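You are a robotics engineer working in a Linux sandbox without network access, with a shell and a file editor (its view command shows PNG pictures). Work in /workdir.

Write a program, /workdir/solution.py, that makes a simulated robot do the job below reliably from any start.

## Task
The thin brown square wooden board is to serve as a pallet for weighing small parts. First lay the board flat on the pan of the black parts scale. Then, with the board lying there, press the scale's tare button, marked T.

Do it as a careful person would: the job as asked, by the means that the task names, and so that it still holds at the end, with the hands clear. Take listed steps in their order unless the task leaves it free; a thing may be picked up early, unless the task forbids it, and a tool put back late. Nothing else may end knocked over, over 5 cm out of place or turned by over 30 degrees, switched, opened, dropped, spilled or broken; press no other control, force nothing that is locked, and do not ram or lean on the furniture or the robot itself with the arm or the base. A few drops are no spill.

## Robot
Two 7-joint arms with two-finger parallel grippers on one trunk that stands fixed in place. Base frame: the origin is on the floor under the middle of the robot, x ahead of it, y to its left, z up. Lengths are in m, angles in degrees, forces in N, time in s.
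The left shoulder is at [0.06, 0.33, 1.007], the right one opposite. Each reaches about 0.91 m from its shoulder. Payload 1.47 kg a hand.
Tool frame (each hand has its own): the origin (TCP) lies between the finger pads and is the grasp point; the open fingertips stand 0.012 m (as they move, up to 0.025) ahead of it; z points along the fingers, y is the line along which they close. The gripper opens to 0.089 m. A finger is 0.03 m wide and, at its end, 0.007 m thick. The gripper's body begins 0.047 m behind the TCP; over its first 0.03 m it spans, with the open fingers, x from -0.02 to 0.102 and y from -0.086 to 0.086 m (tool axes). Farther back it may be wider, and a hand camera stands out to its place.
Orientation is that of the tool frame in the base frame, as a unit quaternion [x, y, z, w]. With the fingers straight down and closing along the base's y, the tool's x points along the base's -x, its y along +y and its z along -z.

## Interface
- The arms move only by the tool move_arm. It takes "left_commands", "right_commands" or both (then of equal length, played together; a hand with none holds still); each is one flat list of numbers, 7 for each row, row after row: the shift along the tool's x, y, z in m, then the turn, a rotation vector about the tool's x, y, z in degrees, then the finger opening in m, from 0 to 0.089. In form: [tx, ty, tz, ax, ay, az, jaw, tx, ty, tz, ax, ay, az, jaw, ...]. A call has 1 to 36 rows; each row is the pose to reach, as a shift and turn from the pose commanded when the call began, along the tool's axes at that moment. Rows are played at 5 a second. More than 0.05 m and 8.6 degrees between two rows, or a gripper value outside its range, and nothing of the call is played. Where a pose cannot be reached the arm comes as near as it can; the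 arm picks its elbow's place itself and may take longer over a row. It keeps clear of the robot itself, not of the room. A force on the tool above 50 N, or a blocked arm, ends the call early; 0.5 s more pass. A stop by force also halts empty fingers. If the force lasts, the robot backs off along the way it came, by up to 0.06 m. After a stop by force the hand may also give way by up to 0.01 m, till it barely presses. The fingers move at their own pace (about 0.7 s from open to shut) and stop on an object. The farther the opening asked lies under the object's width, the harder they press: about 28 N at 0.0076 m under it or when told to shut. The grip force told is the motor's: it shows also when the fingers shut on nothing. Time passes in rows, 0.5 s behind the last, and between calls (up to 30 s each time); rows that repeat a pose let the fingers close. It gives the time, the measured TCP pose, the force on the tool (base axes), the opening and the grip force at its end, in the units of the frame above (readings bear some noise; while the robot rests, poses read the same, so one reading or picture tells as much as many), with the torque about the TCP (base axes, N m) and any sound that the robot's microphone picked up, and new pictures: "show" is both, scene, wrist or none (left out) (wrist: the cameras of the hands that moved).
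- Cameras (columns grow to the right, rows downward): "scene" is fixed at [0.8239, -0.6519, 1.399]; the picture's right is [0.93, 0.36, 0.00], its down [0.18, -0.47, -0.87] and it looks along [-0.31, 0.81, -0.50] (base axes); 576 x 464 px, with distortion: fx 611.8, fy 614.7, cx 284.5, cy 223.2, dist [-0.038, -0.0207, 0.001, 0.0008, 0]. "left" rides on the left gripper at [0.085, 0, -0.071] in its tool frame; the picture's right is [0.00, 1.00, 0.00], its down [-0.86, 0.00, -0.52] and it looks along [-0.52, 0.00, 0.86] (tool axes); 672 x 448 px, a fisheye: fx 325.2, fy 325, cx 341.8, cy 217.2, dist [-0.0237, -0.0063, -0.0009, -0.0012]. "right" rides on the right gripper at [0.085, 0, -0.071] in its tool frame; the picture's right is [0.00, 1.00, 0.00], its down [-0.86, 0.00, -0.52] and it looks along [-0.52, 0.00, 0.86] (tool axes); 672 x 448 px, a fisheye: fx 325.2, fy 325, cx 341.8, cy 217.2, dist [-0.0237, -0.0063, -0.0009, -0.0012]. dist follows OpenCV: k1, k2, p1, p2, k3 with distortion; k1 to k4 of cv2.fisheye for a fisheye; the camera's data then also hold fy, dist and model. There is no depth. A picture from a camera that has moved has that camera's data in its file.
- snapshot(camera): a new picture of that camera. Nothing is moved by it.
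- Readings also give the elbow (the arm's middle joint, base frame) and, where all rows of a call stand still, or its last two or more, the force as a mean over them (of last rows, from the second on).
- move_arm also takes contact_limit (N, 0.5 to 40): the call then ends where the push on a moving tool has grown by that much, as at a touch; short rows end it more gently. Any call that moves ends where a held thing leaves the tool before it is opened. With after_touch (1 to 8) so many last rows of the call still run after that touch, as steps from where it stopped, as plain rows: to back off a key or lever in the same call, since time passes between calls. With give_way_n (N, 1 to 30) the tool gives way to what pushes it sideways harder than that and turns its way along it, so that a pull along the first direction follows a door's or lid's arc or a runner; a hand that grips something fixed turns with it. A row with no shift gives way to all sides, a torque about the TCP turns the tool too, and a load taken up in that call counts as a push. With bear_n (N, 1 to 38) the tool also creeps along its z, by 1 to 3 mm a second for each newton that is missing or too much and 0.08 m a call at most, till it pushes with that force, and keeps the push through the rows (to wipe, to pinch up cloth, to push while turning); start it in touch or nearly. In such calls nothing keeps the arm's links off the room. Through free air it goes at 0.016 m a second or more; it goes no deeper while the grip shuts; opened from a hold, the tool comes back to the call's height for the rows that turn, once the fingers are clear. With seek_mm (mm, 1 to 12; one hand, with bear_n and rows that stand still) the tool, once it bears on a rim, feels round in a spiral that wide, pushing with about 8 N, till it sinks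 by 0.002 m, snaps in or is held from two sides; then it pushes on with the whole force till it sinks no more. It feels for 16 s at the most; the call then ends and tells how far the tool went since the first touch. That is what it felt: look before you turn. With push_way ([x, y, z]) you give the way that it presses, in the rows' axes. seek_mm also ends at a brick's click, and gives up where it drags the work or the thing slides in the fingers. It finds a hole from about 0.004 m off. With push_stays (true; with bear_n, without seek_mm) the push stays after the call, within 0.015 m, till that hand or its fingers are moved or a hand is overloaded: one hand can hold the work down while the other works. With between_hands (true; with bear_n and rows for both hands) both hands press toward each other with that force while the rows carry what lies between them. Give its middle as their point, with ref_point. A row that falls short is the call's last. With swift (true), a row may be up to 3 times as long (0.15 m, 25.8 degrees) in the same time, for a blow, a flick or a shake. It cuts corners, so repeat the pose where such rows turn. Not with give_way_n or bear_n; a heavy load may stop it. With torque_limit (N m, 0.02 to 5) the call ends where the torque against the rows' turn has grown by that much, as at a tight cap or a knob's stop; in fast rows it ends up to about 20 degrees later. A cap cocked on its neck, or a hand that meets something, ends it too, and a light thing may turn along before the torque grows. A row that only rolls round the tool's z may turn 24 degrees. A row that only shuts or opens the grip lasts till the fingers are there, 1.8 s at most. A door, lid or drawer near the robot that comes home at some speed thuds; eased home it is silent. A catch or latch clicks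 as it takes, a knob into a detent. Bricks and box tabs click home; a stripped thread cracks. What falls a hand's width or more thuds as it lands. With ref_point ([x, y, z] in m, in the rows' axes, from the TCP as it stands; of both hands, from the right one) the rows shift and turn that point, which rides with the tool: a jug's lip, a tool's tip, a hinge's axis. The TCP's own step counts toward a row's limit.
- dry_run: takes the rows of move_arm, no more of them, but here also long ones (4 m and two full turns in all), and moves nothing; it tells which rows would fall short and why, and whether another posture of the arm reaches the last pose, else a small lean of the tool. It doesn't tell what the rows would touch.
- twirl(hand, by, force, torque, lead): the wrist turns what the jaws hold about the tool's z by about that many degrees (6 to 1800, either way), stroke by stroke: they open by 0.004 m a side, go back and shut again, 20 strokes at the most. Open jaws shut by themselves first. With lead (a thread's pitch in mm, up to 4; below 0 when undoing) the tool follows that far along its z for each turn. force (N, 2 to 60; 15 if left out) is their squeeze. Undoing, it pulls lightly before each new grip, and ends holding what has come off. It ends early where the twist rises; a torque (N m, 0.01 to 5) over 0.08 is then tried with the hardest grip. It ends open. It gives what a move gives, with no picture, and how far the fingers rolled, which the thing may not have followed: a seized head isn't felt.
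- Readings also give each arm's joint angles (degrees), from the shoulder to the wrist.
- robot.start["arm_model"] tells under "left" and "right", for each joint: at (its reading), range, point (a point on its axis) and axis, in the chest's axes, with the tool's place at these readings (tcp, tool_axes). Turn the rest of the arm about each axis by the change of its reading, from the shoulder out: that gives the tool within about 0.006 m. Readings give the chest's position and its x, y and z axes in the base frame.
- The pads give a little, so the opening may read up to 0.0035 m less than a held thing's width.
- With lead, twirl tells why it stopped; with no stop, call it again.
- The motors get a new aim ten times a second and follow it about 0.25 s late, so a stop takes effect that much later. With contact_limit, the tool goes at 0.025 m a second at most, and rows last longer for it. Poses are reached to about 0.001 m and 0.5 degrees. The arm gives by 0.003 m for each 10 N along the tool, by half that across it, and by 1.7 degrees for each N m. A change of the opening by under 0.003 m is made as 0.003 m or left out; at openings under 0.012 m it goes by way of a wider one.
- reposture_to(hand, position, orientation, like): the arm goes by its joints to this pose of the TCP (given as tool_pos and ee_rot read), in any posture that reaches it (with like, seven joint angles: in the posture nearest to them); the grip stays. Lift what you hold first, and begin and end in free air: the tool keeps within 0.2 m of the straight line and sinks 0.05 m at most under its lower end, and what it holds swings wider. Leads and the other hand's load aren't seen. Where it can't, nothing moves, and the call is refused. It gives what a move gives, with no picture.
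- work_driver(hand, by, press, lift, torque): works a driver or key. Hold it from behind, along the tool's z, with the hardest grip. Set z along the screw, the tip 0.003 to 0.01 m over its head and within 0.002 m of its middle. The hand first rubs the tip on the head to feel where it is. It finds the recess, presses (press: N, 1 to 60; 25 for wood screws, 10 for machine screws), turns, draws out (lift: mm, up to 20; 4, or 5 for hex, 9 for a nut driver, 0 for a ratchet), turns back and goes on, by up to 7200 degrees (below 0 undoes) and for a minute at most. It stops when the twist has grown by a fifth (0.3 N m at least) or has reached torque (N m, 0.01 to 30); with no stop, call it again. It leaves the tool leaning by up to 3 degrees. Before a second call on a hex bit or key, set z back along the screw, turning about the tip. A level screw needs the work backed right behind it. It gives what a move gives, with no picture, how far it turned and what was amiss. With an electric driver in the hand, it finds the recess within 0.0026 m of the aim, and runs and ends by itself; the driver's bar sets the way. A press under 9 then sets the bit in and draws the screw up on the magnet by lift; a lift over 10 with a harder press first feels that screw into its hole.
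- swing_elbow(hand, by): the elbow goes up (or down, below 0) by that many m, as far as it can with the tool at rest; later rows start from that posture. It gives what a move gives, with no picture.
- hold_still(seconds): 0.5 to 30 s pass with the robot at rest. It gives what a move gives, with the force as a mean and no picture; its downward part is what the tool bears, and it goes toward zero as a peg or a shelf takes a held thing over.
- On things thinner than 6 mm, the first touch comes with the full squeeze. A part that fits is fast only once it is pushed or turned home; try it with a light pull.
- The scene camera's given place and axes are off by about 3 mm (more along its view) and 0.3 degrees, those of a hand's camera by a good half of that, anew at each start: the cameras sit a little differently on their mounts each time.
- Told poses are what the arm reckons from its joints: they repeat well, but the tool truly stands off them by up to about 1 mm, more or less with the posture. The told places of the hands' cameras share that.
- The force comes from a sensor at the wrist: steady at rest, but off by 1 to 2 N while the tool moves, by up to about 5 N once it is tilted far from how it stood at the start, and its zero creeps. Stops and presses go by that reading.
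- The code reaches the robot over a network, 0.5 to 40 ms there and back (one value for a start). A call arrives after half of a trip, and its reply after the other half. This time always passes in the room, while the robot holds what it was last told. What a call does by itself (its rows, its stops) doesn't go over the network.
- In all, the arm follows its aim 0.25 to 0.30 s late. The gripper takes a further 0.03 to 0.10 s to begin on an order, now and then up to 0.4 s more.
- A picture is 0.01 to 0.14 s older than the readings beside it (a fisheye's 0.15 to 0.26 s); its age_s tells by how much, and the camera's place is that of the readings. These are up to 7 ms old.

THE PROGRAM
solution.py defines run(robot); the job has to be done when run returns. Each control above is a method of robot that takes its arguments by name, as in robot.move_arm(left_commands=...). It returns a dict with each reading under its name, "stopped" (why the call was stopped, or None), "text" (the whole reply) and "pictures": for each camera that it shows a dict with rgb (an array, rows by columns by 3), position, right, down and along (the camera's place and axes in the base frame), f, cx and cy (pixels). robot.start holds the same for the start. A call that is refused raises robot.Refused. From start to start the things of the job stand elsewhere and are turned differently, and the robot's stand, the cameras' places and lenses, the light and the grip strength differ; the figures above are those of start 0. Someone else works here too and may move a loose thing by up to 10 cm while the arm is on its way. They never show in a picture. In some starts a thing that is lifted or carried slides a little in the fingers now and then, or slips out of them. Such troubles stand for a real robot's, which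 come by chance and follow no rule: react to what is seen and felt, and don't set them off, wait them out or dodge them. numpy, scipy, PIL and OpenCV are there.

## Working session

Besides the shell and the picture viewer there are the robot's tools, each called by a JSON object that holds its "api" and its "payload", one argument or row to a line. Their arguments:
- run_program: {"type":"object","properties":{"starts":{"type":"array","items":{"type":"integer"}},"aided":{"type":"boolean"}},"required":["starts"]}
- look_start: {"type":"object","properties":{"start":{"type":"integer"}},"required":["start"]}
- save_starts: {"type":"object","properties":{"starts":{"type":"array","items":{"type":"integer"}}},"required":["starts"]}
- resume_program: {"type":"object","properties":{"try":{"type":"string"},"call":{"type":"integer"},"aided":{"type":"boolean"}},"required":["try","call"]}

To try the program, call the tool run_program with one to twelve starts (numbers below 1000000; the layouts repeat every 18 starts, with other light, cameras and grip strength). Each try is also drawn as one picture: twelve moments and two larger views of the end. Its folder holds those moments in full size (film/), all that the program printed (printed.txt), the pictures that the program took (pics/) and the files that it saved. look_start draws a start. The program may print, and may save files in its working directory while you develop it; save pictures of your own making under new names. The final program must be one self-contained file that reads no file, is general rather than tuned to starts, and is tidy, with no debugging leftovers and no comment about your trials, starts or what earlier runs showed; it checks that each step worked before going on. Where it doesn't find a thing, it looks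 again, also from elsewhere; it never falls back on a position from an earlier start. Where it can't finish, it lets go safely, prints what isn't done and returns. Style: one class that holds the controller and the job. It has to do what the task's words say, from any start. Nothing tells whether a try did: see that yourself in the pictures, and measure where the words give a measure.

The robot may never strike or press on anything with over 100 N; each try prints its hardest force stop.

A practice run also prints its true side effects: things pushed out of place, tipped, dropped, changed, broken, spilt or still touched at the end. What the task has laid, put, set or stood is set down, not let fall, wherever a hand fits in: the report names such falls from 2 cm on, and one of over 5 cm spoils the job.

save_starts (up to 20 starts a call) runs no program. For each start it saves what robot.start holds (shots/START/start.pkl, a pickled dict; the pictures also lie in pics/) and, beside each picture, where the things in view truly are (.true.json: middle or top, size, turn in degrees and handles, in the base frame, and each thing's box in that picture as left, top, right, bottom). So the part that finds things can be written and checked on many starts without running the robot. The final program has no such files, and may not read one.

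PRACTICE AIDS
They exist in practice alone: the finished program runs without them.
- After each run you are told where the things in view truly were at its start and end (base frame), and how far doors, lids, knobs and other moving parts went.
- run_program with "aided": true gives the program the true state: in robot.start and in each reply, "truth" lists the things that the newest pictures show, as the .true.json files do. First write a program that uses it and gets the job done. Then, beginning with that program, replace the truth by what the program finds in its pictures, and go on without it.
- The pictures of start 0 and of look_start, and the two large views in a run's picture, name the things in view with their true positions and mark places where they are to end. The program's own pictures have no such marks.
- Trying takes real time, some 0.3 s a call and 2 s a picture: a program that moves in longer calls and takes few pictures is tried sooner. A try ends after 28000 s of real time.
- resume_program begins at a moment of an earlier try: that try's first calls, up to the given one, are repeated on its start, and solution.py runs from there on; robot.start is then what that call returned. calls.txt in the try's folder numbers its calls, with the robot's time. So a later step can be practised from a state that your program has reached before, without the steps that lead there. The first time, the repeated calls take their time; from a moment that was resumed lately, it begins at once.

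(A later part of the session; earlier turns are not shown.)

{"api": "run_program", "payload": {
  "starts": [50,43,39,42,51],
  "aided": true
}}

```text
start 50: the program ran to its end; ended at 138 s after 62 calls; force stops 0; side effects: none; picture: runs/014_start50/film.png
truly, at the start (base frame, m): birdhouse roof middle [0.5, 0.061, 0.865], turned 8.0 degrees; parts scale pan top [0.748, 0.13, 0.878], turned -90.0 degrees; parts scale tare button middle [0.644, 0.075, 0.879], slid to -0.0 (shut 0.0, open 0.002); enamel can middle [0.55, 0.29, 0.921], turned -90.0 degrees; wax tin middle [0.49, -0.21, 0.873], turned -90.0 degrees; paint mixer timer middle [0.604, 0.51, 0.91], turned to 0.0 degrees (shut 0.0, open 270.0); paint mixer door middle [0.621, 0.576, 1.121], turned to 0.0 degrees (shut 0.0, open 105.0); parts scale middle [0.73, 0.13, 0.869], turned -90.0 degrees
truly, at the end (base frame, m): birdhouse roof middle [0.749, 0.133, 0.883], turned 1.0 degrees; parts scale pan top [0.748, 0.13, 0.878], turned -90.0 degrees; parts scale tare button middle [0.644, 0.075, 0.879], slid to -0.0 (shut 0.0, open 0.002); wax tin middle [0.49, -0.21, 0.873], turned -90.0 degrees; enamel can middle [0.55, 0.29, 0.921], turned -90.0 degrees; parts scale middle [0.73, 0.13, 0.869], turned -90.0 degrees; shop rag middle [0.67, -0.349, 0.861], its own corners [[0.539, -0.315, 0.861], [0.54, -0.317, 0.863], [0.775, -0.27, 0.863], [0.775, -0.268, 0.861]], 52% lying open
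truly, parts that move: parts scale tare button slides from 0 (shut) to 2 (open) mm: -0 at the start, -0 to 2 on the way, -0 at the end; paint mixer timer turns from 0 (shut) to 270 (open) degrees: 0 at the start, 0 to 0 on the way, 0 at the end; paint mixer door turns from 0 (shut) to 105 (open) degrees: 0 at the start, 0 to 0 on the way, 0 at the end; 19 mm bearing drawer slides from 0 (shut) to 115 (open) mm: 0 at the start, 0 to 0 on the way, 0 at the end; 16 mm bearing drawer slides from 0 (shut) to 115 (open) mm: 0 at the start, 0 to 0 on the way, 0 at the end; 22 mm bearing drawer slides from 0 (shut) to 115 (open) mm: 0 at the start, 0 to 0 on the way, 0 at the end; M8 washer drawer slides from 0 (shut) to 115 (open) mm: 0 at the start, 0 to 0 on the way, 0 at the end; M6 washer drawer slides from 0 (shut) to 115 (open) mm: 0 at the start, 0 to 0 on the way, 0 at the end
Done: the board lies on the pan and the scale is tared.

start 43: the program ran to its end; ended at 104 s after 46 calls; force stops 0; side effects: none; picture: runs/014_start43/film.png
truly, at the start (base frame, m): birdhouse roof middle [0.594, 0.025, 0.865], turned 22.0 degrees; parts scale pan top [0.848, 0.08, 0.878], turned -90.0 degrees; parts scale tare button middle [0.744, 0.025, 0.879], slid to -0.0 (shut 0.0, open 0.002); wax tin middle [0.59, -0.26, 0.873], turned -90.0 degrees; enamel can middle [0.65, 0.24, 0.921], turned -90.0 degrees
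truly, at the end (base frame, m): birdhouse roof middle [0.85, 0.079, 0.883], turned 1.0 degrees; parts scale pan top [0.848, 0.08, 0.878], turned -90.0 degrees; parts scale tare button middle [0.744, 0.025, 0.879], slid to -0.0 (shut 0.0, open 0.002); enamel can middle [0.65, 0.24, 0.921], turned -90.0 degrees; wax tin middle [0.59, -0.26, 0.873], turned -90.0 degrees
truly, parts that move: parts scale tare button slides from 0 (shut) to 2 (open) mm: -0 at the start, -0 to 2 on the way, -0 at the end; paint mixer door turns from 0 (shut) to 105 (open) degrees: 0 at the start, 0 to 0 on the way, 0 at the end; paint mixer timer turns from 0 (shut) to 270 (open) degrees: 0 at the start, 0 to 0 on the way, 0 at the end; shims drawer slides from 0 (shut) to 408 (open) mm: 0 at the start, 0 to 0 on the way, 0 at the end; bits drawer slides from 0 (shut) to 408 (open) mm: 0 at the start, 0 to 0 on the way, 0 at the end; 22 mm bearing drawer slides from 0 (shut) to 115 (open) mm: 0 at the start, 0 to 0 on the way, 0 at the end; 16 mm bearing drawer slides from 0 (shut) to 115 (open) mm: 0 at the start, 0 to 0 on the way, 0 at the end; M6 washer drawer slides from 0 (shut) to 115 (open) mm: 0 at the start, 0 to 0 on the way, 0 at the end
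Done: the board lies on the pan and the scale is tared.

start 39: the program ran to its end; ended at 161 s after 70 calls; force stops 0; side effects: none; picture: runs/014_start39/film.png
truly, at the start (base frame, m): birdhouse roof middle [0.707, -0.166, 0.865], turned -2.0 degrees; parts scale pan top [0.798, 0.08, 0.878], turned -90.0 degrees; parts scale tare button middle [0.694, 0.025, 0.879], slid to -0.0 (shut 0.0, open 0.002); enamel can middle [0.6, 0.24, 0.921], turned -90.0 degrees; wax tin middle [0.54, -0.26, 0.873], turned -90.0 degrees; paint mixer timer middle [0.654, 0.46, 0.91], turned to 0.0 degrees (shut 0.0, open 270.0); paint mixer door middle [0.671, 0.526, 1.121], turned to 0.0 degrees (shut 0.0, open 105.0); shop rag middle [0.72, -0.399, 0.861], its own corners [[0.588, -0.365, 0.861], [0.59, -0.367, 0.863], [0.825, -0.32, 0.863], [0.824, -0.318, 0.861]], 52% lying open; parts scale middle [0.78, 0.08, 0.869], turned -90.0 degrees; knobs drawer middle [0.666, -0.15, 0.723], slid to 0.0 (shut 0.0, open 0.408)
truly, at the end (base frame, m): birdhouse roof middle [0.799, 0.08, 0.883], turned 1.0 degrees; parts scale pan top [0.798, 0.08, 0.878], turned -90.0 degrees; parts scale tare button middle [0.694, 0.025, 0.879], slid to -0.0 (shut 0.0, open 0.002); enamel can middle [0.6, 0.24, 0.921], turned -90.0 degrees; wax tin middle [0.54, -0.26, 0.873], turned -90.0 degrees; parts scale middle [0.78, 0.08, 0.869], turned -90.0 degrees; paint mixer timer middle [0.654, 0.46, 0.91], turned to 0.0 degrees (shut 0.0, open 270.0); paint mixer door middle [0.671, 0.526, 1.121], turned to 0.0 degrees (shut 0.0, open 105.0)
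truly, parts that move: parts scale tare button slides from 0 (shut) to 2 (open) mm: -0 at the start, -0 to 2 on the way, -0 at the end; paint mixer timer turns from 0 (shut) to 270 (open) degrees: 0 at the start, 0 to 0 on the way, 0 at the end; paint mixer door turns from 0 (shut) to 105 (open) degrees: 0 at the start, 0 to 0 on the way, 0 at the end; knobs drawer slides from 0 (shut) to 408 (open) mm: 0 at the start, 0 to 0 on the way, 0 at the end; 26 mm bearing drawer slides from 0 (shut) to 115 (open) mm: 0 at the start, 0 to 0 on the way, 0 at the end; 22 mm bearing drawer slides from 0 (shut) to 115 (open) mm: 0 at the start, 0 to 0 on the way, 0 at the end; 28 mm bearing drawer slides from 0 (shut) to 115 (open) mm: 0 at the start, 0 to 0 on the way, 0 at the end; M12 washer drawer slides from 0 (shut) to 115 (open) mm: 0 at the start, 0 to 0 on the way, 0 at the end
Done: the board lies on the pan and the scale is tared.

start 42: the program ran to its end; ended at 96 s after 40 calls; force stops 0; side effects: none; picture: runs/014_start42/film.png
truly, at the start (base frame, m): birdhouse roof middle [0.694, -0.154, 0.865], turned 109.0 degrees; parts scale pan top [0.798, 0.08, 0.878], turned -90.0 degrees; parts scale tare button middle [0.694, 0.025, 0.879], slid to -0.0 (shut 0.0, open 0.002); wax tin middle [0.54, -0.26, 0.873], turned -90.0 degrees; enamel can middle [0.6, 0.24, 0.921], turned -90.0 degrees
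truly, at the end (base frame, m): birdhouse roof middle [0.798, 0.078, 0.883], turned 89.0 degrees; parts scale pan top [0.798, 0.08, 0.878], turned -90.0 degrees; parts scale tare button middle [0.694, 0.025, 0.879], slid to -0.0 (shut 0.0, open 0.002); enamel can middle [0.6, 0.24, 0.921], turned -90.0 degrees; wax tin middle [0.54, -0.26, 0.873], turned -90.0 degrees; parts scale middle [0.78, 0.08, 0.869], turned -90.0 degrees; paint mixer timer middle [0.654, 0.46, 0.91], turned to 0.0 degrees (shut 0.0, open 270.0); paint mixer door middle [0.671, 0.526, 1.121], turned to 0.0 degrees (shut 0.0, open 105.0); shop rag middle [0.72, -0.399, 0.861], its own corners [[0.588, -0.365, 0.861], [0.59, -0.367, 0.863], [0.825, -0.32, 0.863], [0.824, -0.318, 0.861]], 52% lying open
truly, parts that move: parts scale tare button slides from 0 (shut) to 2 (open) mm: -0 at the start, -0 to 2 on the way, -0 at the end; paint mixer door turns from 0 (shut) to 105 (open) degrees: 0 at the start, 0 to 0 on the way, 0 at the end; paint mixer timer turns from 0 (shut) to 270 (open) degrees: 0 at the start, 0 to 0 on the way, 0 at the end; 26 mm bearing drawer slides from 0 (shut) to 115 (open) mm: 0 at the start, 0 to 0 on the way, 0 at the end; 28 mm bearing drawer slides from 0 (shut) to 115 (open) mm: 0 at the start, 0 to 0 on the way, 0 at the end; 32 mm bearing drawer slides from 0 (shut) to 115 (open) mm: 0 at the start, 0 to 0 on the way, 0 at the end; M12 x 16 drawer slides from 0 (shut) to 115 (open) mm: 0 at the start, 0 to 0 on the way, 0 at the end; 19 mm bearing drawer slides from 0 (shut) to 115 (open) mm: 0 at the start, 0 to 0 on the way, 0 at the end
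Done: the board lies on the pan and the scale is tared.

start 51: the program ran to its end; ended at 118 s after 47 calls; force stops 0; side effects: parts scale was pushed out of place; picture: runs/014_start51/film.png
truly, at the start (base frame, m): birdhouse roof middle [0.524, 0.052, 0.865], turned 40.0 degrees; parts scale pan top [0.798, 0.13, 0.878], turned -90.0 degrees; parts scale tare button middle [0.694, 0.075, 0.879], slid to -0.0 (shut 0.0, open 0.002); enamel can middle [0.6, 0.29, 0.921], turned -90.0 degrees; wax tin middle [0.54, -0.21, 0.873], turned -90.0 degrees; paint mixer door middle [0.671, 0.576, 1.121], turned to 0.0 degrees (shut 0.0, open 105.0); paint mixer timer middle [0.654, 0.51, 0.91], turned to 0.0 degrees (shut 0.0, open 270.0)
truly, at the end (base frame, m): birdhouse roof middle [0.797, 0.133, 0.883], turned 0.0 degrees; parts scale pan top [0.88, 0.141, 0.878], turned -42.0 degrees; parts scale tare button middle [0.852, 0.027, 0.879], slid to -0.0 (shut 0.0, open 0.002); wax tin middle [0.54, -0.21, 0.873], turned -90.0 degrees; shop rag middle [0.72, -0.349, 0.861], its own corners [[0.589, -0.315, 0.861], [0.59, -0.317, 0.863], [0.825, -0.27, 0.863], [0.825, -0.268, 0.861]], 52% lying open; enamel can middle [0.6, 0.29, 0.921], turned -90.0 degrees
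truly, parts that move: parts scale tare button slides from 0 (shut) to 2 (open) mm: -0 at the start, -0 to -0 on the way, -0 at the end; paint mixer door turns from 0 (shut) to 105 (open) degrees: 0 at the start, 0 to 0 on the way, 0 at the end; paint mixer timer turns from 0 (shut) to 270 (open) degrees: 0 at the start, 0 to 0 on the way, 0 at the end; 22 mm bearing drawer slides from 0 (shut) to 115 (open) mm: 0 at the start, 0 to 0 on the way, 0 at the end; 26 mm bearing drawer slides from 0 (shut) to 115 (open) mm: 0 at the start, 0 to 0 on the way, 0 at the end; M10 washer drawer slides from 0 (shut) to 115 (open) mm: 0 at the start, 0 to 0 on the way, 0 at the end; M12 washer drawer slides from 0 (shut) to 115 (open) mm: 0 at the start, 0 to 0 on the way, 0 at the end; 19 mm bearing drawer slides from 0 (shut) to 115 (open) mm: 0 at the start, 0 to 0 on the way, 0 at the end
Not done: laying the board on the pan and taring the scale (the scale was not found).
```

```bash
cd /workdir && ls dev && cat dev/core.py
```

```text
aided.py
cans.py
common.py
core.py
core_v1.py
e1.py
e2.py
e3.py
e4.py
ed.py
ev.py
f1.py
faults.py
held.py
kin.py
lg.sh
lib.py
logtail.py
m15.png
m5.png
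m_left0.png
m_left1.png
m_right0.png
m_right1.png
m_scene0.png
m_scene1.png
maps.py
mk.sh
plans.py
rim.py
scat.py
st.py
t.png
t1.png
t2.png
vis.py
"""Lay the wooden board on the pan of the parts scale, then tare the scale.

The board is wider than a gripper opens, so the two shut hands pinch it by opposite edges and
carry it between them. Where the hands have no room or reach for that, one hand first slides the
board to a free place. A place on the bench is an array (x, y, yaw in degrees) in the base frame.
"""
import itertools

import cv2
import numpy as np
from scipy import ndimage
from scipy.spatial.transform import Rotation

SIDE = {"left": 1, "right": -1}
UP = np.array([0.0, 0.0, 1.0])

# The things. The scale's own x runs from its display toward its pan.
BOARD_SIZE, BOARD_HEIGHT = (0.14, 0.14), 0.011
SCALE_SIZE, SCALE_HEIGHT = (0.22, 0.17), 0.018
PAN_AT, DISPLAY_AT, BUTTON_AT = (0.018, 0.0), (-0.086, 0.0), (-0.086, -0.055)
DISPLAY_SIZE, BUTTON_HEIGHT = (0.025, 0.061), 0.003

# The hand, in its tool frame. It works camera up, leaning forward, so TIP is its lowest edge.
TIP = np.array([-0.015, 0.0, 0.0245])
FINGER_THICKNESS = 0.006
HAND_BOXES = [((-0.015, 0.015), (-0.006, 0.006), (0.012, 0.0245)),  # fingertips
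              ((-0.015, 0.015), (-0.017, 0.017), (-0.02, 0.005)),  # fingers
              ((-0.022, 0.038), (-0.058, 0.058), (-0.11, -0.04)),  # housing
              ((-0.056, -0.03), (-0.022, 0.022), (-0.135, -0.08)),  # box under the housing
              ((0.07, 0.105), (-0.015, 0.015), (-0.1, -0.06)),  # camera
              ((-0.04, 0.04), (-0.045, 0.045), (-0.2, -0.13)),  # flange
              ((-0.13, 0.04), (-0.08, 0.08), (-0.29, -0.22))]  # wrist
FINGER_OUTLINE = [(0.009, 0.029), (0.016, 0.01), (0.021, -0.014), (0.033, -0.029), (0.056, -0.032)]
LEANS, SPLAY = range(25, 60, 5), 8

# The work. Heights are those of TIP or of the board's underside over what lies below.
WORK_AREA = ((0.28, 1.08), (-0.55, 0.55))
CELL, LAYER = 0.005, 0.006
TRAVEL_HEIGHT, HOVER_HEIGHT, CARRY_HEIGHT, GRIP_HEIGHT = 0.17, 0.06, 0.034, 0.002
TALLEST = 0.14
FINGER_GAP, PAN_TOLERANCE = 0.013, 0.016
SQUEEZE, SLIDE_PRESS, SLIDE_OPENING = 12, 8, 0.05
SLIDE_TURN = 450  # degrees a metre; the board only turns under the fingers while it slides
PRESS_FORCES = (7, 12, 20, 30, 38)
LOOKOUTS = [(0.47, 0.0), (0.58, -0.1), (0.42, 0.08), (0.42, -0.15)]

# The layers of a view: is the pixel seen, how wood-, board- and black-like it is, how bright.
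SEEN, WOOD, RED, BLACK, LIGHT = range(5)


class PalletJob:
    """The controller of both arms, the eyes and the job."""

    def __init__(self, robot):
        self.robot = robot
        self.state = robot.start
        self.aim = {hand: self.measured_axes(hand) for hand in SIDE}
        self.opening = {hand: 0.0 for hand in SIDE}
        self.bench = self.state["chest position"][2] - 0.15  # a guess till it is seen and felt
        self.bench_felt = False
        self.scale = self.board = None
        self.missed_scale_at = None
        self.room = self.footing = None
        self.grid = self.lattice(*WORK_AREA, CELL)
        self.hand_points = np.array([(x, y, z) for box in HAND_BOXES
                                     for x in box[0] for y in np.linspace(*box[1], 3)
                                     for z in np.linspace(*box[2], 3)]) - TIP

    # ------------------------------------------------------------------ geometry

    @staticmethod
    def axes(lean, heading, leftward=0):
        """Tool axes with the fingers leaning from straight down toward a heading, and sideways."""
        turn = Rotation.from_euler("xyz", [leftward, -lean, heading], degrees=True)
        return turn.as_matrix() @ np.diag([1.0, -1.0, -1.0])

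    @staticmethod
    def quarter(yaw):
        """The smallest turn that is the same as this one for a square."""
        return (yaw + 45) % 90 - 45

    @staticmethod
    def lattice(x_span, y_span, step):
        """Points (x, y) over a rectangle, rows along x and columns along y."""
        lines = [np.linspace(a, b, round((b - a) / step) + 1) for a, b in (x_span, y_span)]
        return np.stack(np.meshgrid(*lines, indexing="ij"), -1)

    @staticmethod
    def to_base(place, points, z):
        """Points (x, y) of a thing at a place, as base points at height z."""
        cos, sin = np.cos(np.radians(place[2])), np.sin(np.radians(place[2]))
        flat = np.asarray(points) @ np.array([[cos, sin], [-sin, cos]]) + place[:2]
        return np.concatenate([flat, np.full(flat.shape[:-1] + (1,), z)], -1)

    @staticmethod
    def to_own(place, points):
        """Base points as points (x, y) of a thing at a place."""
        cos, sin = np.cos(np.radians(place[2])), np.sin(np.radians(place[2]))
        return (np.asarray(points)[..., :2] - place[:2]) @ np.array([[cos, -sin], [sin, cos]])

    def depth_in(self, place, size, points):
        """How far points lie inside a rectangle at a place; below 0 outside it."""
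        return (np.array(size) / 2 - np.abs(self.to_own(place, points))).min(-1)

    def outline(self, board, z):
        """Base points along the board's edges."""
        points = self.lattice((-1, 1), (-1, 1), 0.2)
        return self.to_base(board, points[np.abs(points).max(-1) > 0.99] * BOARD_SIZE / 2, z)

    def pan(self):
        """The place in which the board is to end."""
        return np.array([*self.to_base(self.scale, PAN_AT, 0)[:2], self.quarter(self.scale[2])])

    def lies_on_scale(self, board):
        return self.depth_in(self.scale, SCALE_SIZE, board) > 0.005

    def support(self, board):
        """The height of what the board lies on, or None if it leans on the scale's edge."""
        if self.lies_on_scale(board):
            return self.bench + SCALE_HEIGHT
        if self.depth_in(self.scale, SCALE_SIZE, self.outline(board, 0)).max() > 0.003:
            return None
        return self.bench

    # ------------------------------------------------------------------ moving

    def measured_axes(self, hand):
        return Rotation.from_quat(self.state[hand + "_ee_rot"]).as_matrix()

    def tip(self, hand):
        return np.array(self.state[hand + "_tool_pos"]) + self.measured_axes(hand) @ TIP

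    def note_aim(self, hand, axes, tolerance):
        """Rows count from the commanded axes: keep those, unless the hand fell short of them.

        Give the angle by which it did.
        """
        off = np.degrees(Rotation.from_matrix(axes.T @ self.measured_axes(hand)).magnitude())
        self.aim[hand] = axes if off < tolerance else self.measured_axes(hand)
        return off

    def rows(self, hand, poses):
        """The flat list of rows that takes a hand through poses (tip, axes)."""
        aim = self.aim[hand]
        tcp = self.tip(hand) - aim @ TIP
        return [float(value) for tip, axes in poses
                for value in (*aim.T @ (tip - axes @ TIP - tcp),
                              *Rotation.from_matrix(aim.T @ axes).as_rotvec(degrees=True),
                              self.opening[hand])]

    def move(self, *stops, step=0.035, rests=1, show="none", **options):
        """Move straight through stops, each {hand: (tip, axes)}. Tell whether the hands arrived."""
        here = {hand: (self.tip(hand), self.aim[hand]) for hand in stops[0]}
        path = []
        for stop in stops:
            shift = {hand: stop[hand][0] - here[hand][0] for hand in here}
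            turn = {hand: Rotation.from_matrix(stop[hand][1] @ here[hand][1].T).as_rotvec()
                    for hand in here}
            count = 1 + int(max(max(np.linalg.norm(shift[hand]) / step,
                                    np.degrees(np.linalg.norm(turn[hand])) / 8) for hand in here))
            path += [{hand: (here[hand][0] + part * shift[hand],
                             Rotation.from_rotvec(part * turn[hand]).as_matrix() @ here[hand][1])
                      for hand in here} for part in np.arange(1, count + 1) / count]
            here = stop
        path += path[-1:] * (rests if show == "none" else 3)
        while path:
            batch, path = path[:36], path[36:]
            commands = {hand + "_commands": self.rows(hand, [row[hand] for row in batch])
                        for hand in here}
            self.state = self.robot.move_arm(**commands, show="none" if path else show, **options)
            miss = 0.0
            for hand, (tip, axes) in batch[-1].items():
                off = self.note_aim(hand, axes, 1)
                miss = max(miss, np.linalg.norm(self.tip(hand) - tip), 0.1 * np.radians(off))
            if self.state["stopped"] or miss > 0.02:
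                return False
        return miss < 0.005 or "bear_n" in options

    def shifted(self, hands, up=0.0, apart=0.0):
        """The hands' poses, raised and spread from where they are."""
        across = self.tip("left") - self.tip("right")
        spread = apart * across / np.linalg.norm(across)
        return {hand: (self.tip(hand) + up * UP + SIDE[hand] * spread, self.aim[hand]) for hand in hands}

    def spare_reach(self, hand, tip, axes):
        """How much farther the arm could stretch in this pose."""
        model = self.robot.start["arm_model"][hand]
        shoulder, elbow, wrist = np.array(model["point"])[[1, 3, 5]]
        length = np.linalg.norm(elbow - shoulder) + np.linalg.norm(wrist - elbow)
        offset = np.array(model["tool_axes"]) @ (model["tcp"] - wrist)
        way = axes.T @ (shoulder + self.state["chest position"] - tip) + TIP
        return length - np.hypot(way[2] + offset[2], np.hypot(*way[:2]) - np.hypot(*offset[:2]))

    def overhead(self, poses):
        """The same poses at travelling height, leaning further if the reach asks for it."""
        raised = {}
        for hand, (tip, axes) in poses.items():
            tip = np.array([*tip[:2], max(tip[2], self.bench + TRAVEL_HEIGHT)])
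            for more in range(0, 35, 5):
                leaned = axes @ Rotation.from_euler("y", more, degrees=True).as_matrix()
                if self.spare_reach(hand, tip, leaned) > 0.015:
                    break
            raised[hand] = tip, leaned
        return raised

    def lookout(self, x, y):
        return {hand: (np.array([x, y + 0.14 * side, self.bench + 0.24]), self.axes(45, 0))
                for hand, side in SIDE.items()}

    def get_ready(self):
        """Shut the hands and roll their cameras to the front, the way that the wrists allow."""
        def poses(lean, roll):
            return {hand: (np.array([0.43, 0.2 * side, self.bench + 0.25]), self.axes(
                lean, roll * side * np.sign(self.state[hand + "_joint angles"][6])))
                for hand, side in SIDE.items()}
        self.move(poses(0, 90), poses(15, 0))

    def make_way(self, hand):
        """Take the other hand aside so that this one can work alone."""
        other = "left" if hand == "right" else "right"
        self.move({other: (np.array([0.4, 0.3 * SIDE[other], self.bench + 0.26]), self.axes(25, 0))})

    def withdraw(self):
        """Take low hands straight up to travelling height."""
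        for _ in range(2):
            low = [hand for hand in SIDE if self.tip(hand)[2] < self.bench + TRAVEL_HEIGHT - 0.02]
            if low:
                self.move(self.shifted(low, up=0.03), self.overhead(self.shifted(low)), step=0.02)

    def feel_down(self, poses, depth, force=3):
        """Lower hands from poses by up to depth. Give the tips' height at a touch, else None."""
        self.move({hand: (tip - depth * UP, axes) for hand, (tip, axes) in poses.items()},
                  step=0.004, contact_limit=force)
        if self.state["stopped"]:
            return min(self.tip(hand)[2] for hand in poses) + 0.0005
        return None

    def bear_down(self, pose, force):
        """Move one hand to a pose while it presses straight down with a force."""
        down = self.aim[next(iter(pose))].T @ -UP
        return self.move(pose, step=0.008, rests=3, bear_n=force, push_way=[float(value) for value in down])

    # ------------------------------------------------------------------ seeing

    @staticmethod
    def project(view, points):
        """Pixels of base points; points outside the lens's field come to lie off the picture."""
        way = points - view["position"]
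        x, y, z = way @ view["right"], way @ view["down"], way @ view["along"]
        radius = np.hypot(x, y) + 1e-12
        angle = np.arctan2(radius, z)
        k = view["dist"]
        if view["model"] == "fisheye":
            gain = angle * np.polyval([*k[::-1], 1], angle ** 2) / radius
            u, v, inside = x * gain, y * gain, angle < 1.02
        else:
            x, y = x / np.maximum(z, 1e-6), y / np.maximum(z, 1e-6)
            square = x * x + y * y
            gain = np.polyval([k[4], k[1], k[0], 1], square)
            u = x * gain + 2 * k[2] * x * y + k[3] * (square + 2 * x * x)
            v = y * gain + 2 * k[3] * x * y + k[2] * (square + 2 * y * y)
            inside = angle < 0.8
        pixels = np.stack([view["cx"] + view["f"] * u, view["cy"] + view["fy"] * v], -1)
        return np.where(inside[..., None], pixels, -99).astype(np.float32)

    def sample(self, view, points):
        """The view's layers at a lattice of base points."""
        pixels = self.project(view, points)
        return np.stack([cv2.remap(layer, pixels, None, cv2.INTER_LINEAR)
                         for layer in view["layers"]])

    def read_view(self, name, picture):
        """Turn a picture into layers, with colours taken relative to the bench's wood."""
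        logs = np.log(cv2.GaussianBlur(picture["rgb"].astype(np.float32), (0, 0), 0.8) + 4)
        red, yellow = logs[..., 0] - logs[..., 1], logs[..., 1] - logs[..., 2]
        hue, chroma, light = np.degrees(np.arctan2(yellow, red)), np.hypot(red, yellow), logs.mean(2)
        seen = np.ones_like(light)
        if name in SIDE:
            half = np.array([(0.016, y, z) for y, z in FINGER_OUTLINE])
            own = np.vstack([half[::-1] * (1, -1, 1), half]) - TIP
            edge = self.project(picture, self.tip(name) + own @ self.measured_axes(name).T)
            below = [(edge[-1, 0] + 90, len(seen)), (edge[0, 0] - 90, len(seen))]
            cv2.fillPoly(seen, [np.vstack([edge, below]).astype(np.int32)], 0)
        view = dict(picture, name=name, layers=[seen, hue, chroma, light])
        top = self.sample(view, self.to_base(np.zeros(3), self.grid[30:-20], self.bench))
        top = top[1:, (top[0] > 0.99) & (np.abs(top[1] - 52) < 18) & (top[2] > 0.35) & (top[3] > 3.8)]
        wood_hue, wood_chroma, wood_light = np.median(top, 1) if top.size else (52, 0.6, 4.8)
        redder, richer, brighter = wood_hue - hue, chroma / wood_chroma, light - wood_light
        wood = (redder > -9) & (redder < 20) & (richer > 0.5) & (richer < 1.45) & (brighter > -1.2)
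< truncated lines 327-581 >
...e, high, leans, -0.015) for place in routes[best]]
        return (leans, routes[best]) if self.in_reach(stops) else None

    def pressing(self, hand, board, z, lean, heading):
        """The pose with the parted fingertips on the board's middle."""
        return {hand: (np.array([*board[:2], z]), self.axes(lean, board[2] + heading))}

    def slide_targets(self, board):
        """Where to slide the board, nearest first: to the pan if it lies on the scale, else to
        where it can be carried from."""
        def slid_to(spot):
            turn, most = self.quarter(self.pan()[2] - board[2]), SLIDE_TURN * np.linalg.norm(spot - board[:2])
            return np.array([*spot, board[2] + np.clip(turn, -most, most)])

        if self.lies_on_scale(board):
            yield slid_to(self.pan()[:2])
            return
        spots = self.grid[::4, ::4][self.footing[::4, ::4] > 0.07]
        lengths = np.linalg.norm(spots - board[:2], axis=1)
        spots = spots[np.argsort(lengths)][np.sort(lengths) > 0.03]
        for margin, spot in itertools.product((0.03, 0.015), spots):
            target = slid_to(spot)
            if self.clearance(self.outline(target, self.bench)) < margin:
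                continue
            places = np.array(self.along([board, target]))
            rooms = np.array([self.clearance(self.outline(place, self.bench)) for place in places])
            gone = np.linalg.norm((places - board)[:, :2], axis=1)
            if (np.all(rooms >= np.minimum(0.012, rooms[0] - 0.004 + 0.2 * gone))
                    and self.plan_carry(target, self.bench, margin)):
                yield target

    def plan_slide(self, board, top):
        """The hand, lean, heading and target for a slide, or None if there is no room."""
        for target in self.slide_targets(board):
            options = []
            for hand, heading in itertools.product(SIDE, np.array([0, -20, 20, -40, 40]) - target[2]):
                for lean in LEANS:
                    poses = [self.pressing(hand, place, top, lean, heading)
                             for place in self.along([board, target])]
                    if min(self.spare_reach(hand, *pose[hand]) for pose in poses) > 0.03:
                        room = min(self.hand_clearance(pose, 0.02) for pose in poses)
                        own_side = SIDE[hand] * board[1] > 0
                        options.append((min(room, 0.03) - 1e-4 * lean + 5e-5 * own_side, hand, lean, heading))
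                        break
            best = max(options, key=lambda option: option[0], default=None)
            if best and best[0] > 0:
                return (*best[1:], target)
        return None

    def in_reach(self, stops):
        """Ask the robot whether the hands can pass these stops."""
        commands = {hand + "_commands": self.rows(hand, [stop[hand] for stop in stops])
                    for hand in stops[0]}
        return "every row is in reach" in self.robot.dry_run(**commands)["text"]

    # ------------------------------------------------------------------ the job

    def feel_bench(self):
        """Touch the bare bench to learn its exact height."""
        for _ in range(3):
            free = np.min([self.room[0], self.footing, -self.depth_in(self.board, BOARD_SIZE, self.grid)], 0)
            merit = np.minimum(free, 0.08) - 0.2 * np.linalg.norm(self.grid - LOOKOUTS[0], axis=2)
            spot = self.grid[np.unravel_index(merit.argmax(), merit.shape)]
            hand = "left" if spot[1] > 0 else "right"
            near = {hand: (np.array([*spot, self.bench + 0.03]), self.axes(LEANS[0], 0))}
            self.make_way(hand)
            touch = self.feel_down(near, 0.06) if self.move(self.overhead(near), near) else None
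            self.bench_felt = touch is not None
            self.bench = touch or self.bench
            self.survey()
            if self.bench_felt and self.depth_in(self.board, BOARD_SIZE, spot) < -0.01:
                return
        raise RuntimeError("the top of the bench could not be felt")

    def slide_board(self):
        """Press on the board with one hand and slide it to a better place."""
        top = (self.support(self.board) or self.bench) + BOARD_HEIGHT
        plan = self.plan_slide(self.board, top)
        if plan is None:
            raise RuntimeError("there is no room to take the board")
        hand, lean, heading, target = plan
        hover = self.pressing(hand, self.board, top + HOVER_HEIGHT, lean, heading)
        self.make_way(hand)
        if not self.move(self.overhead(hover), hover, show="both"):
            return
        board = self.board_still_at(self.board, 0.015)
        if board is None:
            return
        self.opening[hand] = SLIDE_OPENING
        near = self.pressing(hand, board, top + SCALE_HEIGHT + 0.01, lean, heading)
        z = self.feel_down(near, SCALE_HEIGHT + 0.02) if self.move(near, step=0.01) else None
        if z is not None and z > top - 0.005:
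            if self.bear_down(self.pressing(hand, board, z, lean, heading), SLIDE_PRESS):
                self.bear_down(self.pressing(hand, target, z, lean, heading), SLIDE_PRESS)
        self.move(self.shifted([hand], up=0.04), step=0.01)
        self.opening[hand] = 0.0

    def holding(self):
        """Whether the hands press on something as wide as the board."""
        across = self.tip("left") - self.tip("right")
        width = np.linalg.norm(across)
        push = np.subtract(self.state["left_contact_force"], self.state["right_contact_force"])
        return (push @ across / width > SQUEEZE
                and abs(width - 2 * FINGER_THICKNESS - BOARD_SIZE[1]) < 0.006)

    def carry(self, shift, turn=0.0, step=0.012, rests=1, show="none", **options):
        """Shift and turn the board between the pressing hands. Tell whether that went well."""
        count = min(1 + int(max(np.linalg.norm(shift) / step, abs(turn) / 3)), 36 - rests)
        parts = [*np.arange(1, count + 1) / count] + [1] * rests
        commands = {hand + "_commands": [float(value) for part in parts for value in
                                         (*aim.T @ shift * part, *aim.T @ UP * turn * part, 0)]
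                    for hand, aim in self.aim.items()}
        middle = (self.tip("left") - self.tip("right")) / 2
        self.state = self.robot.move_arm(
            **commands, between_hands=True, bear_n=SQUEEZE, show=show,
            ref_point=[float(value) for value in self.aim["right"].T @ middle + TIP], **options)
        for hand in SIDE:
            turned = Rotation.from_euler("z", turn, degrees=True).as_matrix() @ self.aim[hand]
            self.note_aim(hand, turned, 3)
        return not self.state["stopped"] and self.holding()

    def close_in(self, z, leans):
        """Bring the fingers down beside the board. Give its place, or None if that went amiss."""
        hover = self.pinch(self.board, z + HOVER_HEIGHT, leans, FINGER_GAP)
        if not self.move(self.overhead(hover), hover, show="both"):
            return None
        board = self.board_still_at(self.board, 0.01)
        if board is None:
            return None
        near = self.pinch(board, z + 2 * BOARD_HEIGHT, leans, FINGER_GAP)
        if not self.move(near, step=0.01):
            return None
        touch = self.feel_down(near, 2 * BOARD_HEIGHT - GRIP_HEIGHT)
        if touch is not None and touch > z + 2 * GRIP_HEIGHT:
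            return None
        self.move(self.pinch(board, z + GRIP_HEIGHT, leans, FINGER_GAP), show="both")
        if self.board_still_at(board, 0.011) is None:
            return None
        self.move(self.pinch(board, z + GRIP_HEIGHT, leans, 0.004), step=0.004)
        return board

    def follow(self, route, leans):
        """Carry the lifted board along a route, and look from its end."""
        for start, end in zip(route, route[1:]):
            goal = self.pinch(end, self.bench + CARRY_HEIGHT + GRIP_HEIGHT, leans)
            shift = np.mean([goal[hand][0] - self.tip(hand) for hand in SIDE], 0)
            look = dict(rests=3, show="wrist") if end is route[-1] else {}
            if not self.carry(shift, end[2] - start[2], **look):
                return False
        return True

    def centre_over_pan(self):
        """Make up for any slip of the board. Tell whether the scale still stands under it."""
        views = self.views()
        rim, scale = self.fit_rim(views, self.scale, [0])
        if rim > 0.15:
            self.scale = scale
        elif self.missed_scale_at is None or np.linalg.norm((self.missed_scale_at - self.scale)[:2]) > 0.01:
            self.missed_scale_at = self.scale
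            return False
        board = self.find_board(views, held_at=self.bench + CARRY_HEIGHT)
        if board is not None:
            shift, turn = np.array([*(self.pan() - board)[:2], 0]), self.quarter(self.pan()[2] - board[2])
            if 0.006 < np.linalg.norm(shift) < 0.05 or 5 < abs(turn) < 20:
                self.carry(shift, turn, step=0.004)
        return True

    def set_down(self):
        """Lower the board till it rests, and part the hands."""
        def way_down_to(level):
            return (level + GRIP_HEIGHT - np.mean([self.tip(hand)[2] for hand in SIDE])) * UP

        just_over_scale = way_down_to(self.bench + SCALE_HEIGHT + 0.004)
        if self.holding() and just_over_scale[2] < 0:
            self.carry(just_over_scale, step=0.003)
        if self.holding():
            self.carry(way_down_to(self.bench - 0.005), step=0.001, contact_limit=3)
        for _ in range(2):  # the first step only takes up the arms' give
            self.move(self.shifted(SIDE, apart=0.008), step=0.004)

    def carry_board(self, z, leans, route):
        """Pinch the board, carry it along the route and set it down on the pan."""
        board = self.close_in(z, leans)
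        if board is None:
            return
        route = [board, *route[1:]]
        lifted = (self.carry(np.zeros(3), rests=7)
                  and self.carry((self.bench + CARRY_HEIGHT - z) * UP, step=0.006))
        if lifted and self.follow(route, leans) and not self.centre_over_pan():
            self.follow(route[::-1], leans)
        self.set_down()

    def board_is_on_pan(self, shift, turn=45):
        """Whether the board lies within this shift and turn of the pan's middle."""
        off = self.board - self.pan()
        return np.linalg.norm(off[:2]) < shift and abs(self.quarter(off[2])) <= turn

    def lay_board(self):
        """Look and move the board till it is seen to lie on the pan, squarely if it can be."""
        for attempt in range(10):
            inspected = self.lies_on_scale(self.board) and self.inspect_scale() is not None
            if inspected and self.board_is_on_pan(0.01, 7):
                return
            self.move(self.lookout(*LOOKOUTS[0]))
            z = self.support(self.board)
            plan = None if z is None else self.plan_carry(self.board, z, 0.012)
            if inspected and self.board_is_on_pan(PAN_TOLERANCE) and (plan is None or attempt > 5):
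                if self.inspect_scale() is not None:
                    return
            elif plan:
                self.carry_board(z, *plan)
            else:
                self.slide_board()
            self.survey()
        raise RuntimeError("the board could not be brought onto the pan")

    def display_shows_zero(self, view):
        """Whether the writing is as short as '0 g', which leaves both ends of the display blank."""
        patch = self.lattice((-0.008, 0.008), (-0.027, 0.027), 0.0005) + DISPLAY_AT
        light = self.sample(view, self.to_base(self.scale, patch, self.bench + SCALE_HEIGHT))[LIGHT]
        ink = np.flatnonzero((light < np.percentile(light, 85) - 0.4).mean(0) > 0.15)
        return ink.size > 0 and 0.015 < np.ptp(ink) * 0.0005 < 0.036

    def plan_press(self):
        """The hand and its axes that have the most room for pressing the tare button."""
        button = self.to_base(self.scale, BUTTON_AT, self.bench + SCALE_HEIGHT)
        options = []
        for hand in ("right", "left"):
            for lean in LEANS[1:]:
                pose = button, self.axes(lean, 0)
                if self.spare_reach(hand, *pose) > 0.03:
                    options.append((min(self.hand_clearance({hand: pose}), 0.04), hand, pose[1]))
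                    break
        if not options:
            raise RuntimeError("the tare button is out of reach")
        return max(options, key=lambda option: option[0])[1:]

    def inspect_scale(self):
        """Find the scale and the board on it from close by. Give that view, or None."""
        hand, axes = self.plan_press()
        self.make_way(hand)
        for back, aside in ((0.04, 0.0), (0.08, 0.05), (0.02, -0.05)):
            eye = self.to_base(self.scale, BUTTON_AT, self.bench + 0.145) - (back, aside, 0)
            self.move({hand: (eye, axes)}, show="wrist")
            views = self.views()
            scale, board = self.find_scale(views), self.find_board(views)
            if scale is not None and board is not None:
                self.scale, self.board = scale, board
                return views[0]
        return None

    def press_tare(self, force):
        """Feel for the tare button and press it. Tell whether it clicked."""
        hand, axes = self.plan_press()
        button = self.to_base(self.scale, BUTTON_AT, self.bench + SCALE_HEIGHT + BUTTON_HEIGHT)
        near = {hand: (button + 0.008 * UP, axes)}
        if not self.move({hand: (button + 0.04 * UP, axes)}, near, step=0.015):
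            return False
        touch = self.feel_down(near, 0.016)
        heard = self.state["text"]
        if touch is not None and abs(touch - button[2]) < 0.005:
            self.bear_down(self.shifted([hand]), force)
            heard += self.state["text"]
        self.move(self.shifted([hand], up=0.04), step=0.01)
        return "click" in heard

    def run(self):
        laid = False
        try:
            self.get_ready()
            self.survey()
            self.feel_bench()
            for force in PRESS_FORCES:
                self.lay_board()
                laid = True
                clicked = self.press_tare(force)
                view = self.inspect_scale()
                laid = view is not None and self.board_is_on_pan(PAN_TOLERANCE + 0.003)
                if laid and clicked and self.display_shows_zero(view):
                    self.move(self.lookout(*LOOKOUTS[0]))
                    print("Done: the board lies on the pan and the scale is tared.")
                    return
                self.survey()
            raise RuntimeError("the scale was not seen to take the tare")
        except (RuntimeError, self.robot.Refused) as trouble:
            left = "taring the scale" if laid else "laying the board on the pan and taring the scale"
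            print(f"Not done: {left} ({trouble}).")
            self.withdraw()


def run(robot):
    PalletJob(robot).run()
```

```bash
cd /workdir && cat dev/faults.py dev/logtail.py dev/mk.sh dev/lg.sh dev/ed.py; ls -d */ ; ls runs 2>/dev/null | tail -20
```

```text
import os
def MAIN(j):
    k=int(os.getcwd().split('start')[-1]); sc=FAULTS[k]; log=j.robot.log; done=[]
    def once(name,new):
        old=getattr(j,name)
        def g(*a,**kw):
            if name in done: return old(*a,**kw)
            done.append(name); log('FAULT',sc,name); return new(old,*a,**kw)
        setattr(j,name,g)
    if sc[0]=='drop':   # let go at an offset from the pan, from carrying height
        def f(old,*a):
            j.carry(np.array([sc[1],sc[2],0]),sc[3])
            for _ in range(2): j.move(j.shifted(SIDE,apart=.01))
            return True
        once('centre_over_pan',f)
    if sc[0]=='offpinch':  # pinch off centre
        def f(old,z,leans):
            b=old(z,leans); c=j.to_base(b,(sc[1],0),0); j.move(j.pinch(np.array([c[0],c[1],b[2]]),z+GRIP_HEIGHT,leans,.004)); return b
        once('close_in',f)
    if sc[0]=='empty':
        def f(old,z,leans):
            b=old(z,leans); j.move(j.shifted(SIDE,up=.02)); return b
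        once('close_in',f)
    if sc[0]=='scale':
        def f(old,z,leans,route):
            d=np.array([sc[1],sc[2],0]); j.scale=j.scale+d; return old(z,leans,route[:-1]+[route[-1]+d])
        once('carry_board',f)
    if sc[0]=='board':  # belief goes wrong after the hover look
        def f(old,b,lim): return old(b,lim)+np.array([sc[1],sc[2],0])
        once('board_still_at',f)
    j.run()
FAULTS={50:('drop',-.135,-.06,0),53:('drop',0,-.1,10),52:('drop',-.03,-.04,35),45:('offpinch',.025),43:('empty',),39:('scale',0,-.06),42:('board',.02,.03),51:('offpinch',-.05)}


# ---- development only
import pickle as _pk, time as _tm, traceback as _tb
class _Robot:
    def __init__(s, r):
        s.r = r; s.start = r.start; s.Refused = r.Refused; s.n = 0; s.k = 0; s.job = None; s.truth = {}
        s.f = open('log.txt', 'w'); s.note(r.start)
    def log(s, *a):
        print(*a, file=s.f, flush=True)
    def note(s, st):
        for t in st.get('truth') or []:
            old = s.truth.get(t['name']); s.truth[t['name']] = t
            key = 'centre' if 'centre' in t else 'top'
            if old and key in t and np.linalg.norm(np.subtract(old[key], t[key])) > 0.003:
                s.log('   TRUTH', t['name'], np.round(old[key], 3), '->', np.round(t[key], 3), old.get('yaw'), t.get('yaw'))
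    def __getattr__(s, name):
        def f(**k):
            import sys
            st = getattr(s.r, name)(**k); s.n += 1
            fr = sys._getframe(1); who = []
            while fr and len(who) < 3:
                if fr.f_code.co_name not in ('g', 'f', 'move', '<dictcomp>'): who.append('%s:%d' % (fr.f_code.co_name, fr.f_lineno))
                fr = fr.f_back
            if name == 'dry_run':
                s.log(s.n, 'dry', st['text'][:300].replace('\n', ' ')); return st
            tips = ' '.join('%s%s' % (h[0], np.round(1000 * (np.array(st[h + '_tool_pos']) + Rotation.from_quat(st[h + '_ee_rot']).as_matrix() @ TIP)).astype(int)) for h in SIDE if h + '_commands' in k or name != 'move_arm')
            F = ' '.join('F%s' % np.round(st[h + '_contact_force']).astype(int) for h in SIDE if h + '_commands' in k)
            extra = [l for l in st['text'].split('\n') if any(w in l for w in ('heard', 'reach', 'short', 'left the', 'slip'))]
            s.log(s.n, '<'.join(who[:2]), 't%.0f' % st['clock'], tips, F, (st['stopped'] or '')[:75], *[e[:160] for e in extra])
            s.note(st)
            if st.get('pictures'):
                s.k += 1
                _pk.dump(dict(pictures=st['pictures'], truth=dict(s.truth), tag=who[0], bench=s.job.bench, state={k: v for k, v in st.items() if k not in ('pictures', 'truth')}), open('v%02d.pkl' % s.n, 'wb'))
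            return st
        return f
def run(robot):
    r = _Robot(robot); j = PalletJob(r); r.job = j
    def wrap(n):
        f = getattr(j, n)
        def g(*a, **k):
            t0 = _tm.process_time(); v = f(*a, **k); e = ''
            T = r.truth
            if v is not None and n == 'find_board' and 'birdhouse roof' in T:
                b = T['birdhouse roof']; e = 'err %s %.1f' % (np.round(1000 * (v[:2] - b['centre'][:2]), 1), j.quarter(v[2] - b['yaw']))
            if v is not None and n == 'find_scale' and 'parts scale pan' in T:
                p = T['parts scale pan']; e = 'err %s %.1f' % (np.round(1000 * (j.to_base(v, PAN_AT, 0)[:2] - p['top'][:2]), 1), v[2] - p['yaw'] - 90)
            if n == 'sight_bench': e = '%.4f' % j.bench
            if not (n == 'find_scale' and len(a[0]) == 1 and not j.bench_felt):
                r.log('   ', n, str(np.round(v, 3) if isinstance(v, np.ndarray) else v).replace('\n', ' ').replace('array', '')[:250], e, '(%.1fs)' % (_tm.process_time() - t0))
            return v
        setattr(j, n, g)
    np.set_printoptions(precision=3, suppress=True)
    for n in ('find_board', 'find_scale', 'sight_bench', 'plan_slide', 'display_shows_zero', 'press_tare', 'centre_over_pan'): wrap(n)
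    for n in globals().get('EXTRA_WRAP', ()): wrap(n)
    try:
        globals().get('MAIN', lambda j: j.run())(j)
    except Exception:
        r.log(_tb.format_exc()); raise
#!/bin/bash
cat /workdir/dev/core.py /workdir/dev/logtail.py $1 > /workdir/solution.py
#!/bin/bash
# condensed log from the fault on
for d in "$@"; do echo "== $d"; sed -n '/FAULT/,$p' /workdir/runs/$d/log.txt | grep -v "sight\|withdraw\|make_way\|find_scale\|every row\| survey:\|lay_board:[0-9]*<run" | sed 's/birdhouse roof//; s/([0-9.]*s)//; s/stopped in row/STOP/; s/the force on the tool changed.*/contact/; s/np.float64//g; s/  */ /g; s/<[a-z_]*:[0-9]*//' | cut -c1-${W:-130} | head -${N:-40}; done
class Ed:
    def __init__(s,f): s.f=f; s.s=open(f).read()
    def rep(s,a,b):
        assert s.s.count(a)==1,(s.s.count(a),a); s.s=s.s.replace(a,b)
    def cut(s,a,b,new):
        i=s.s.index(a); k=s.s.index(b,i); s.s=s.s[:i]+new+s.s[k:]
    def save(s): open(s.f,'w').write(s.s)
dev/
pics/
runs/
shots/
start0/
010_start26
011_start26
011_start27
011_start28
011_start29
011_start30
011_start31
012_start28
012_start32
012_start34
012_start35
013_start45
013_start50
013_start52
013_start53
014_start39
014_start42
014_start43
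014_start50
014_start51
```

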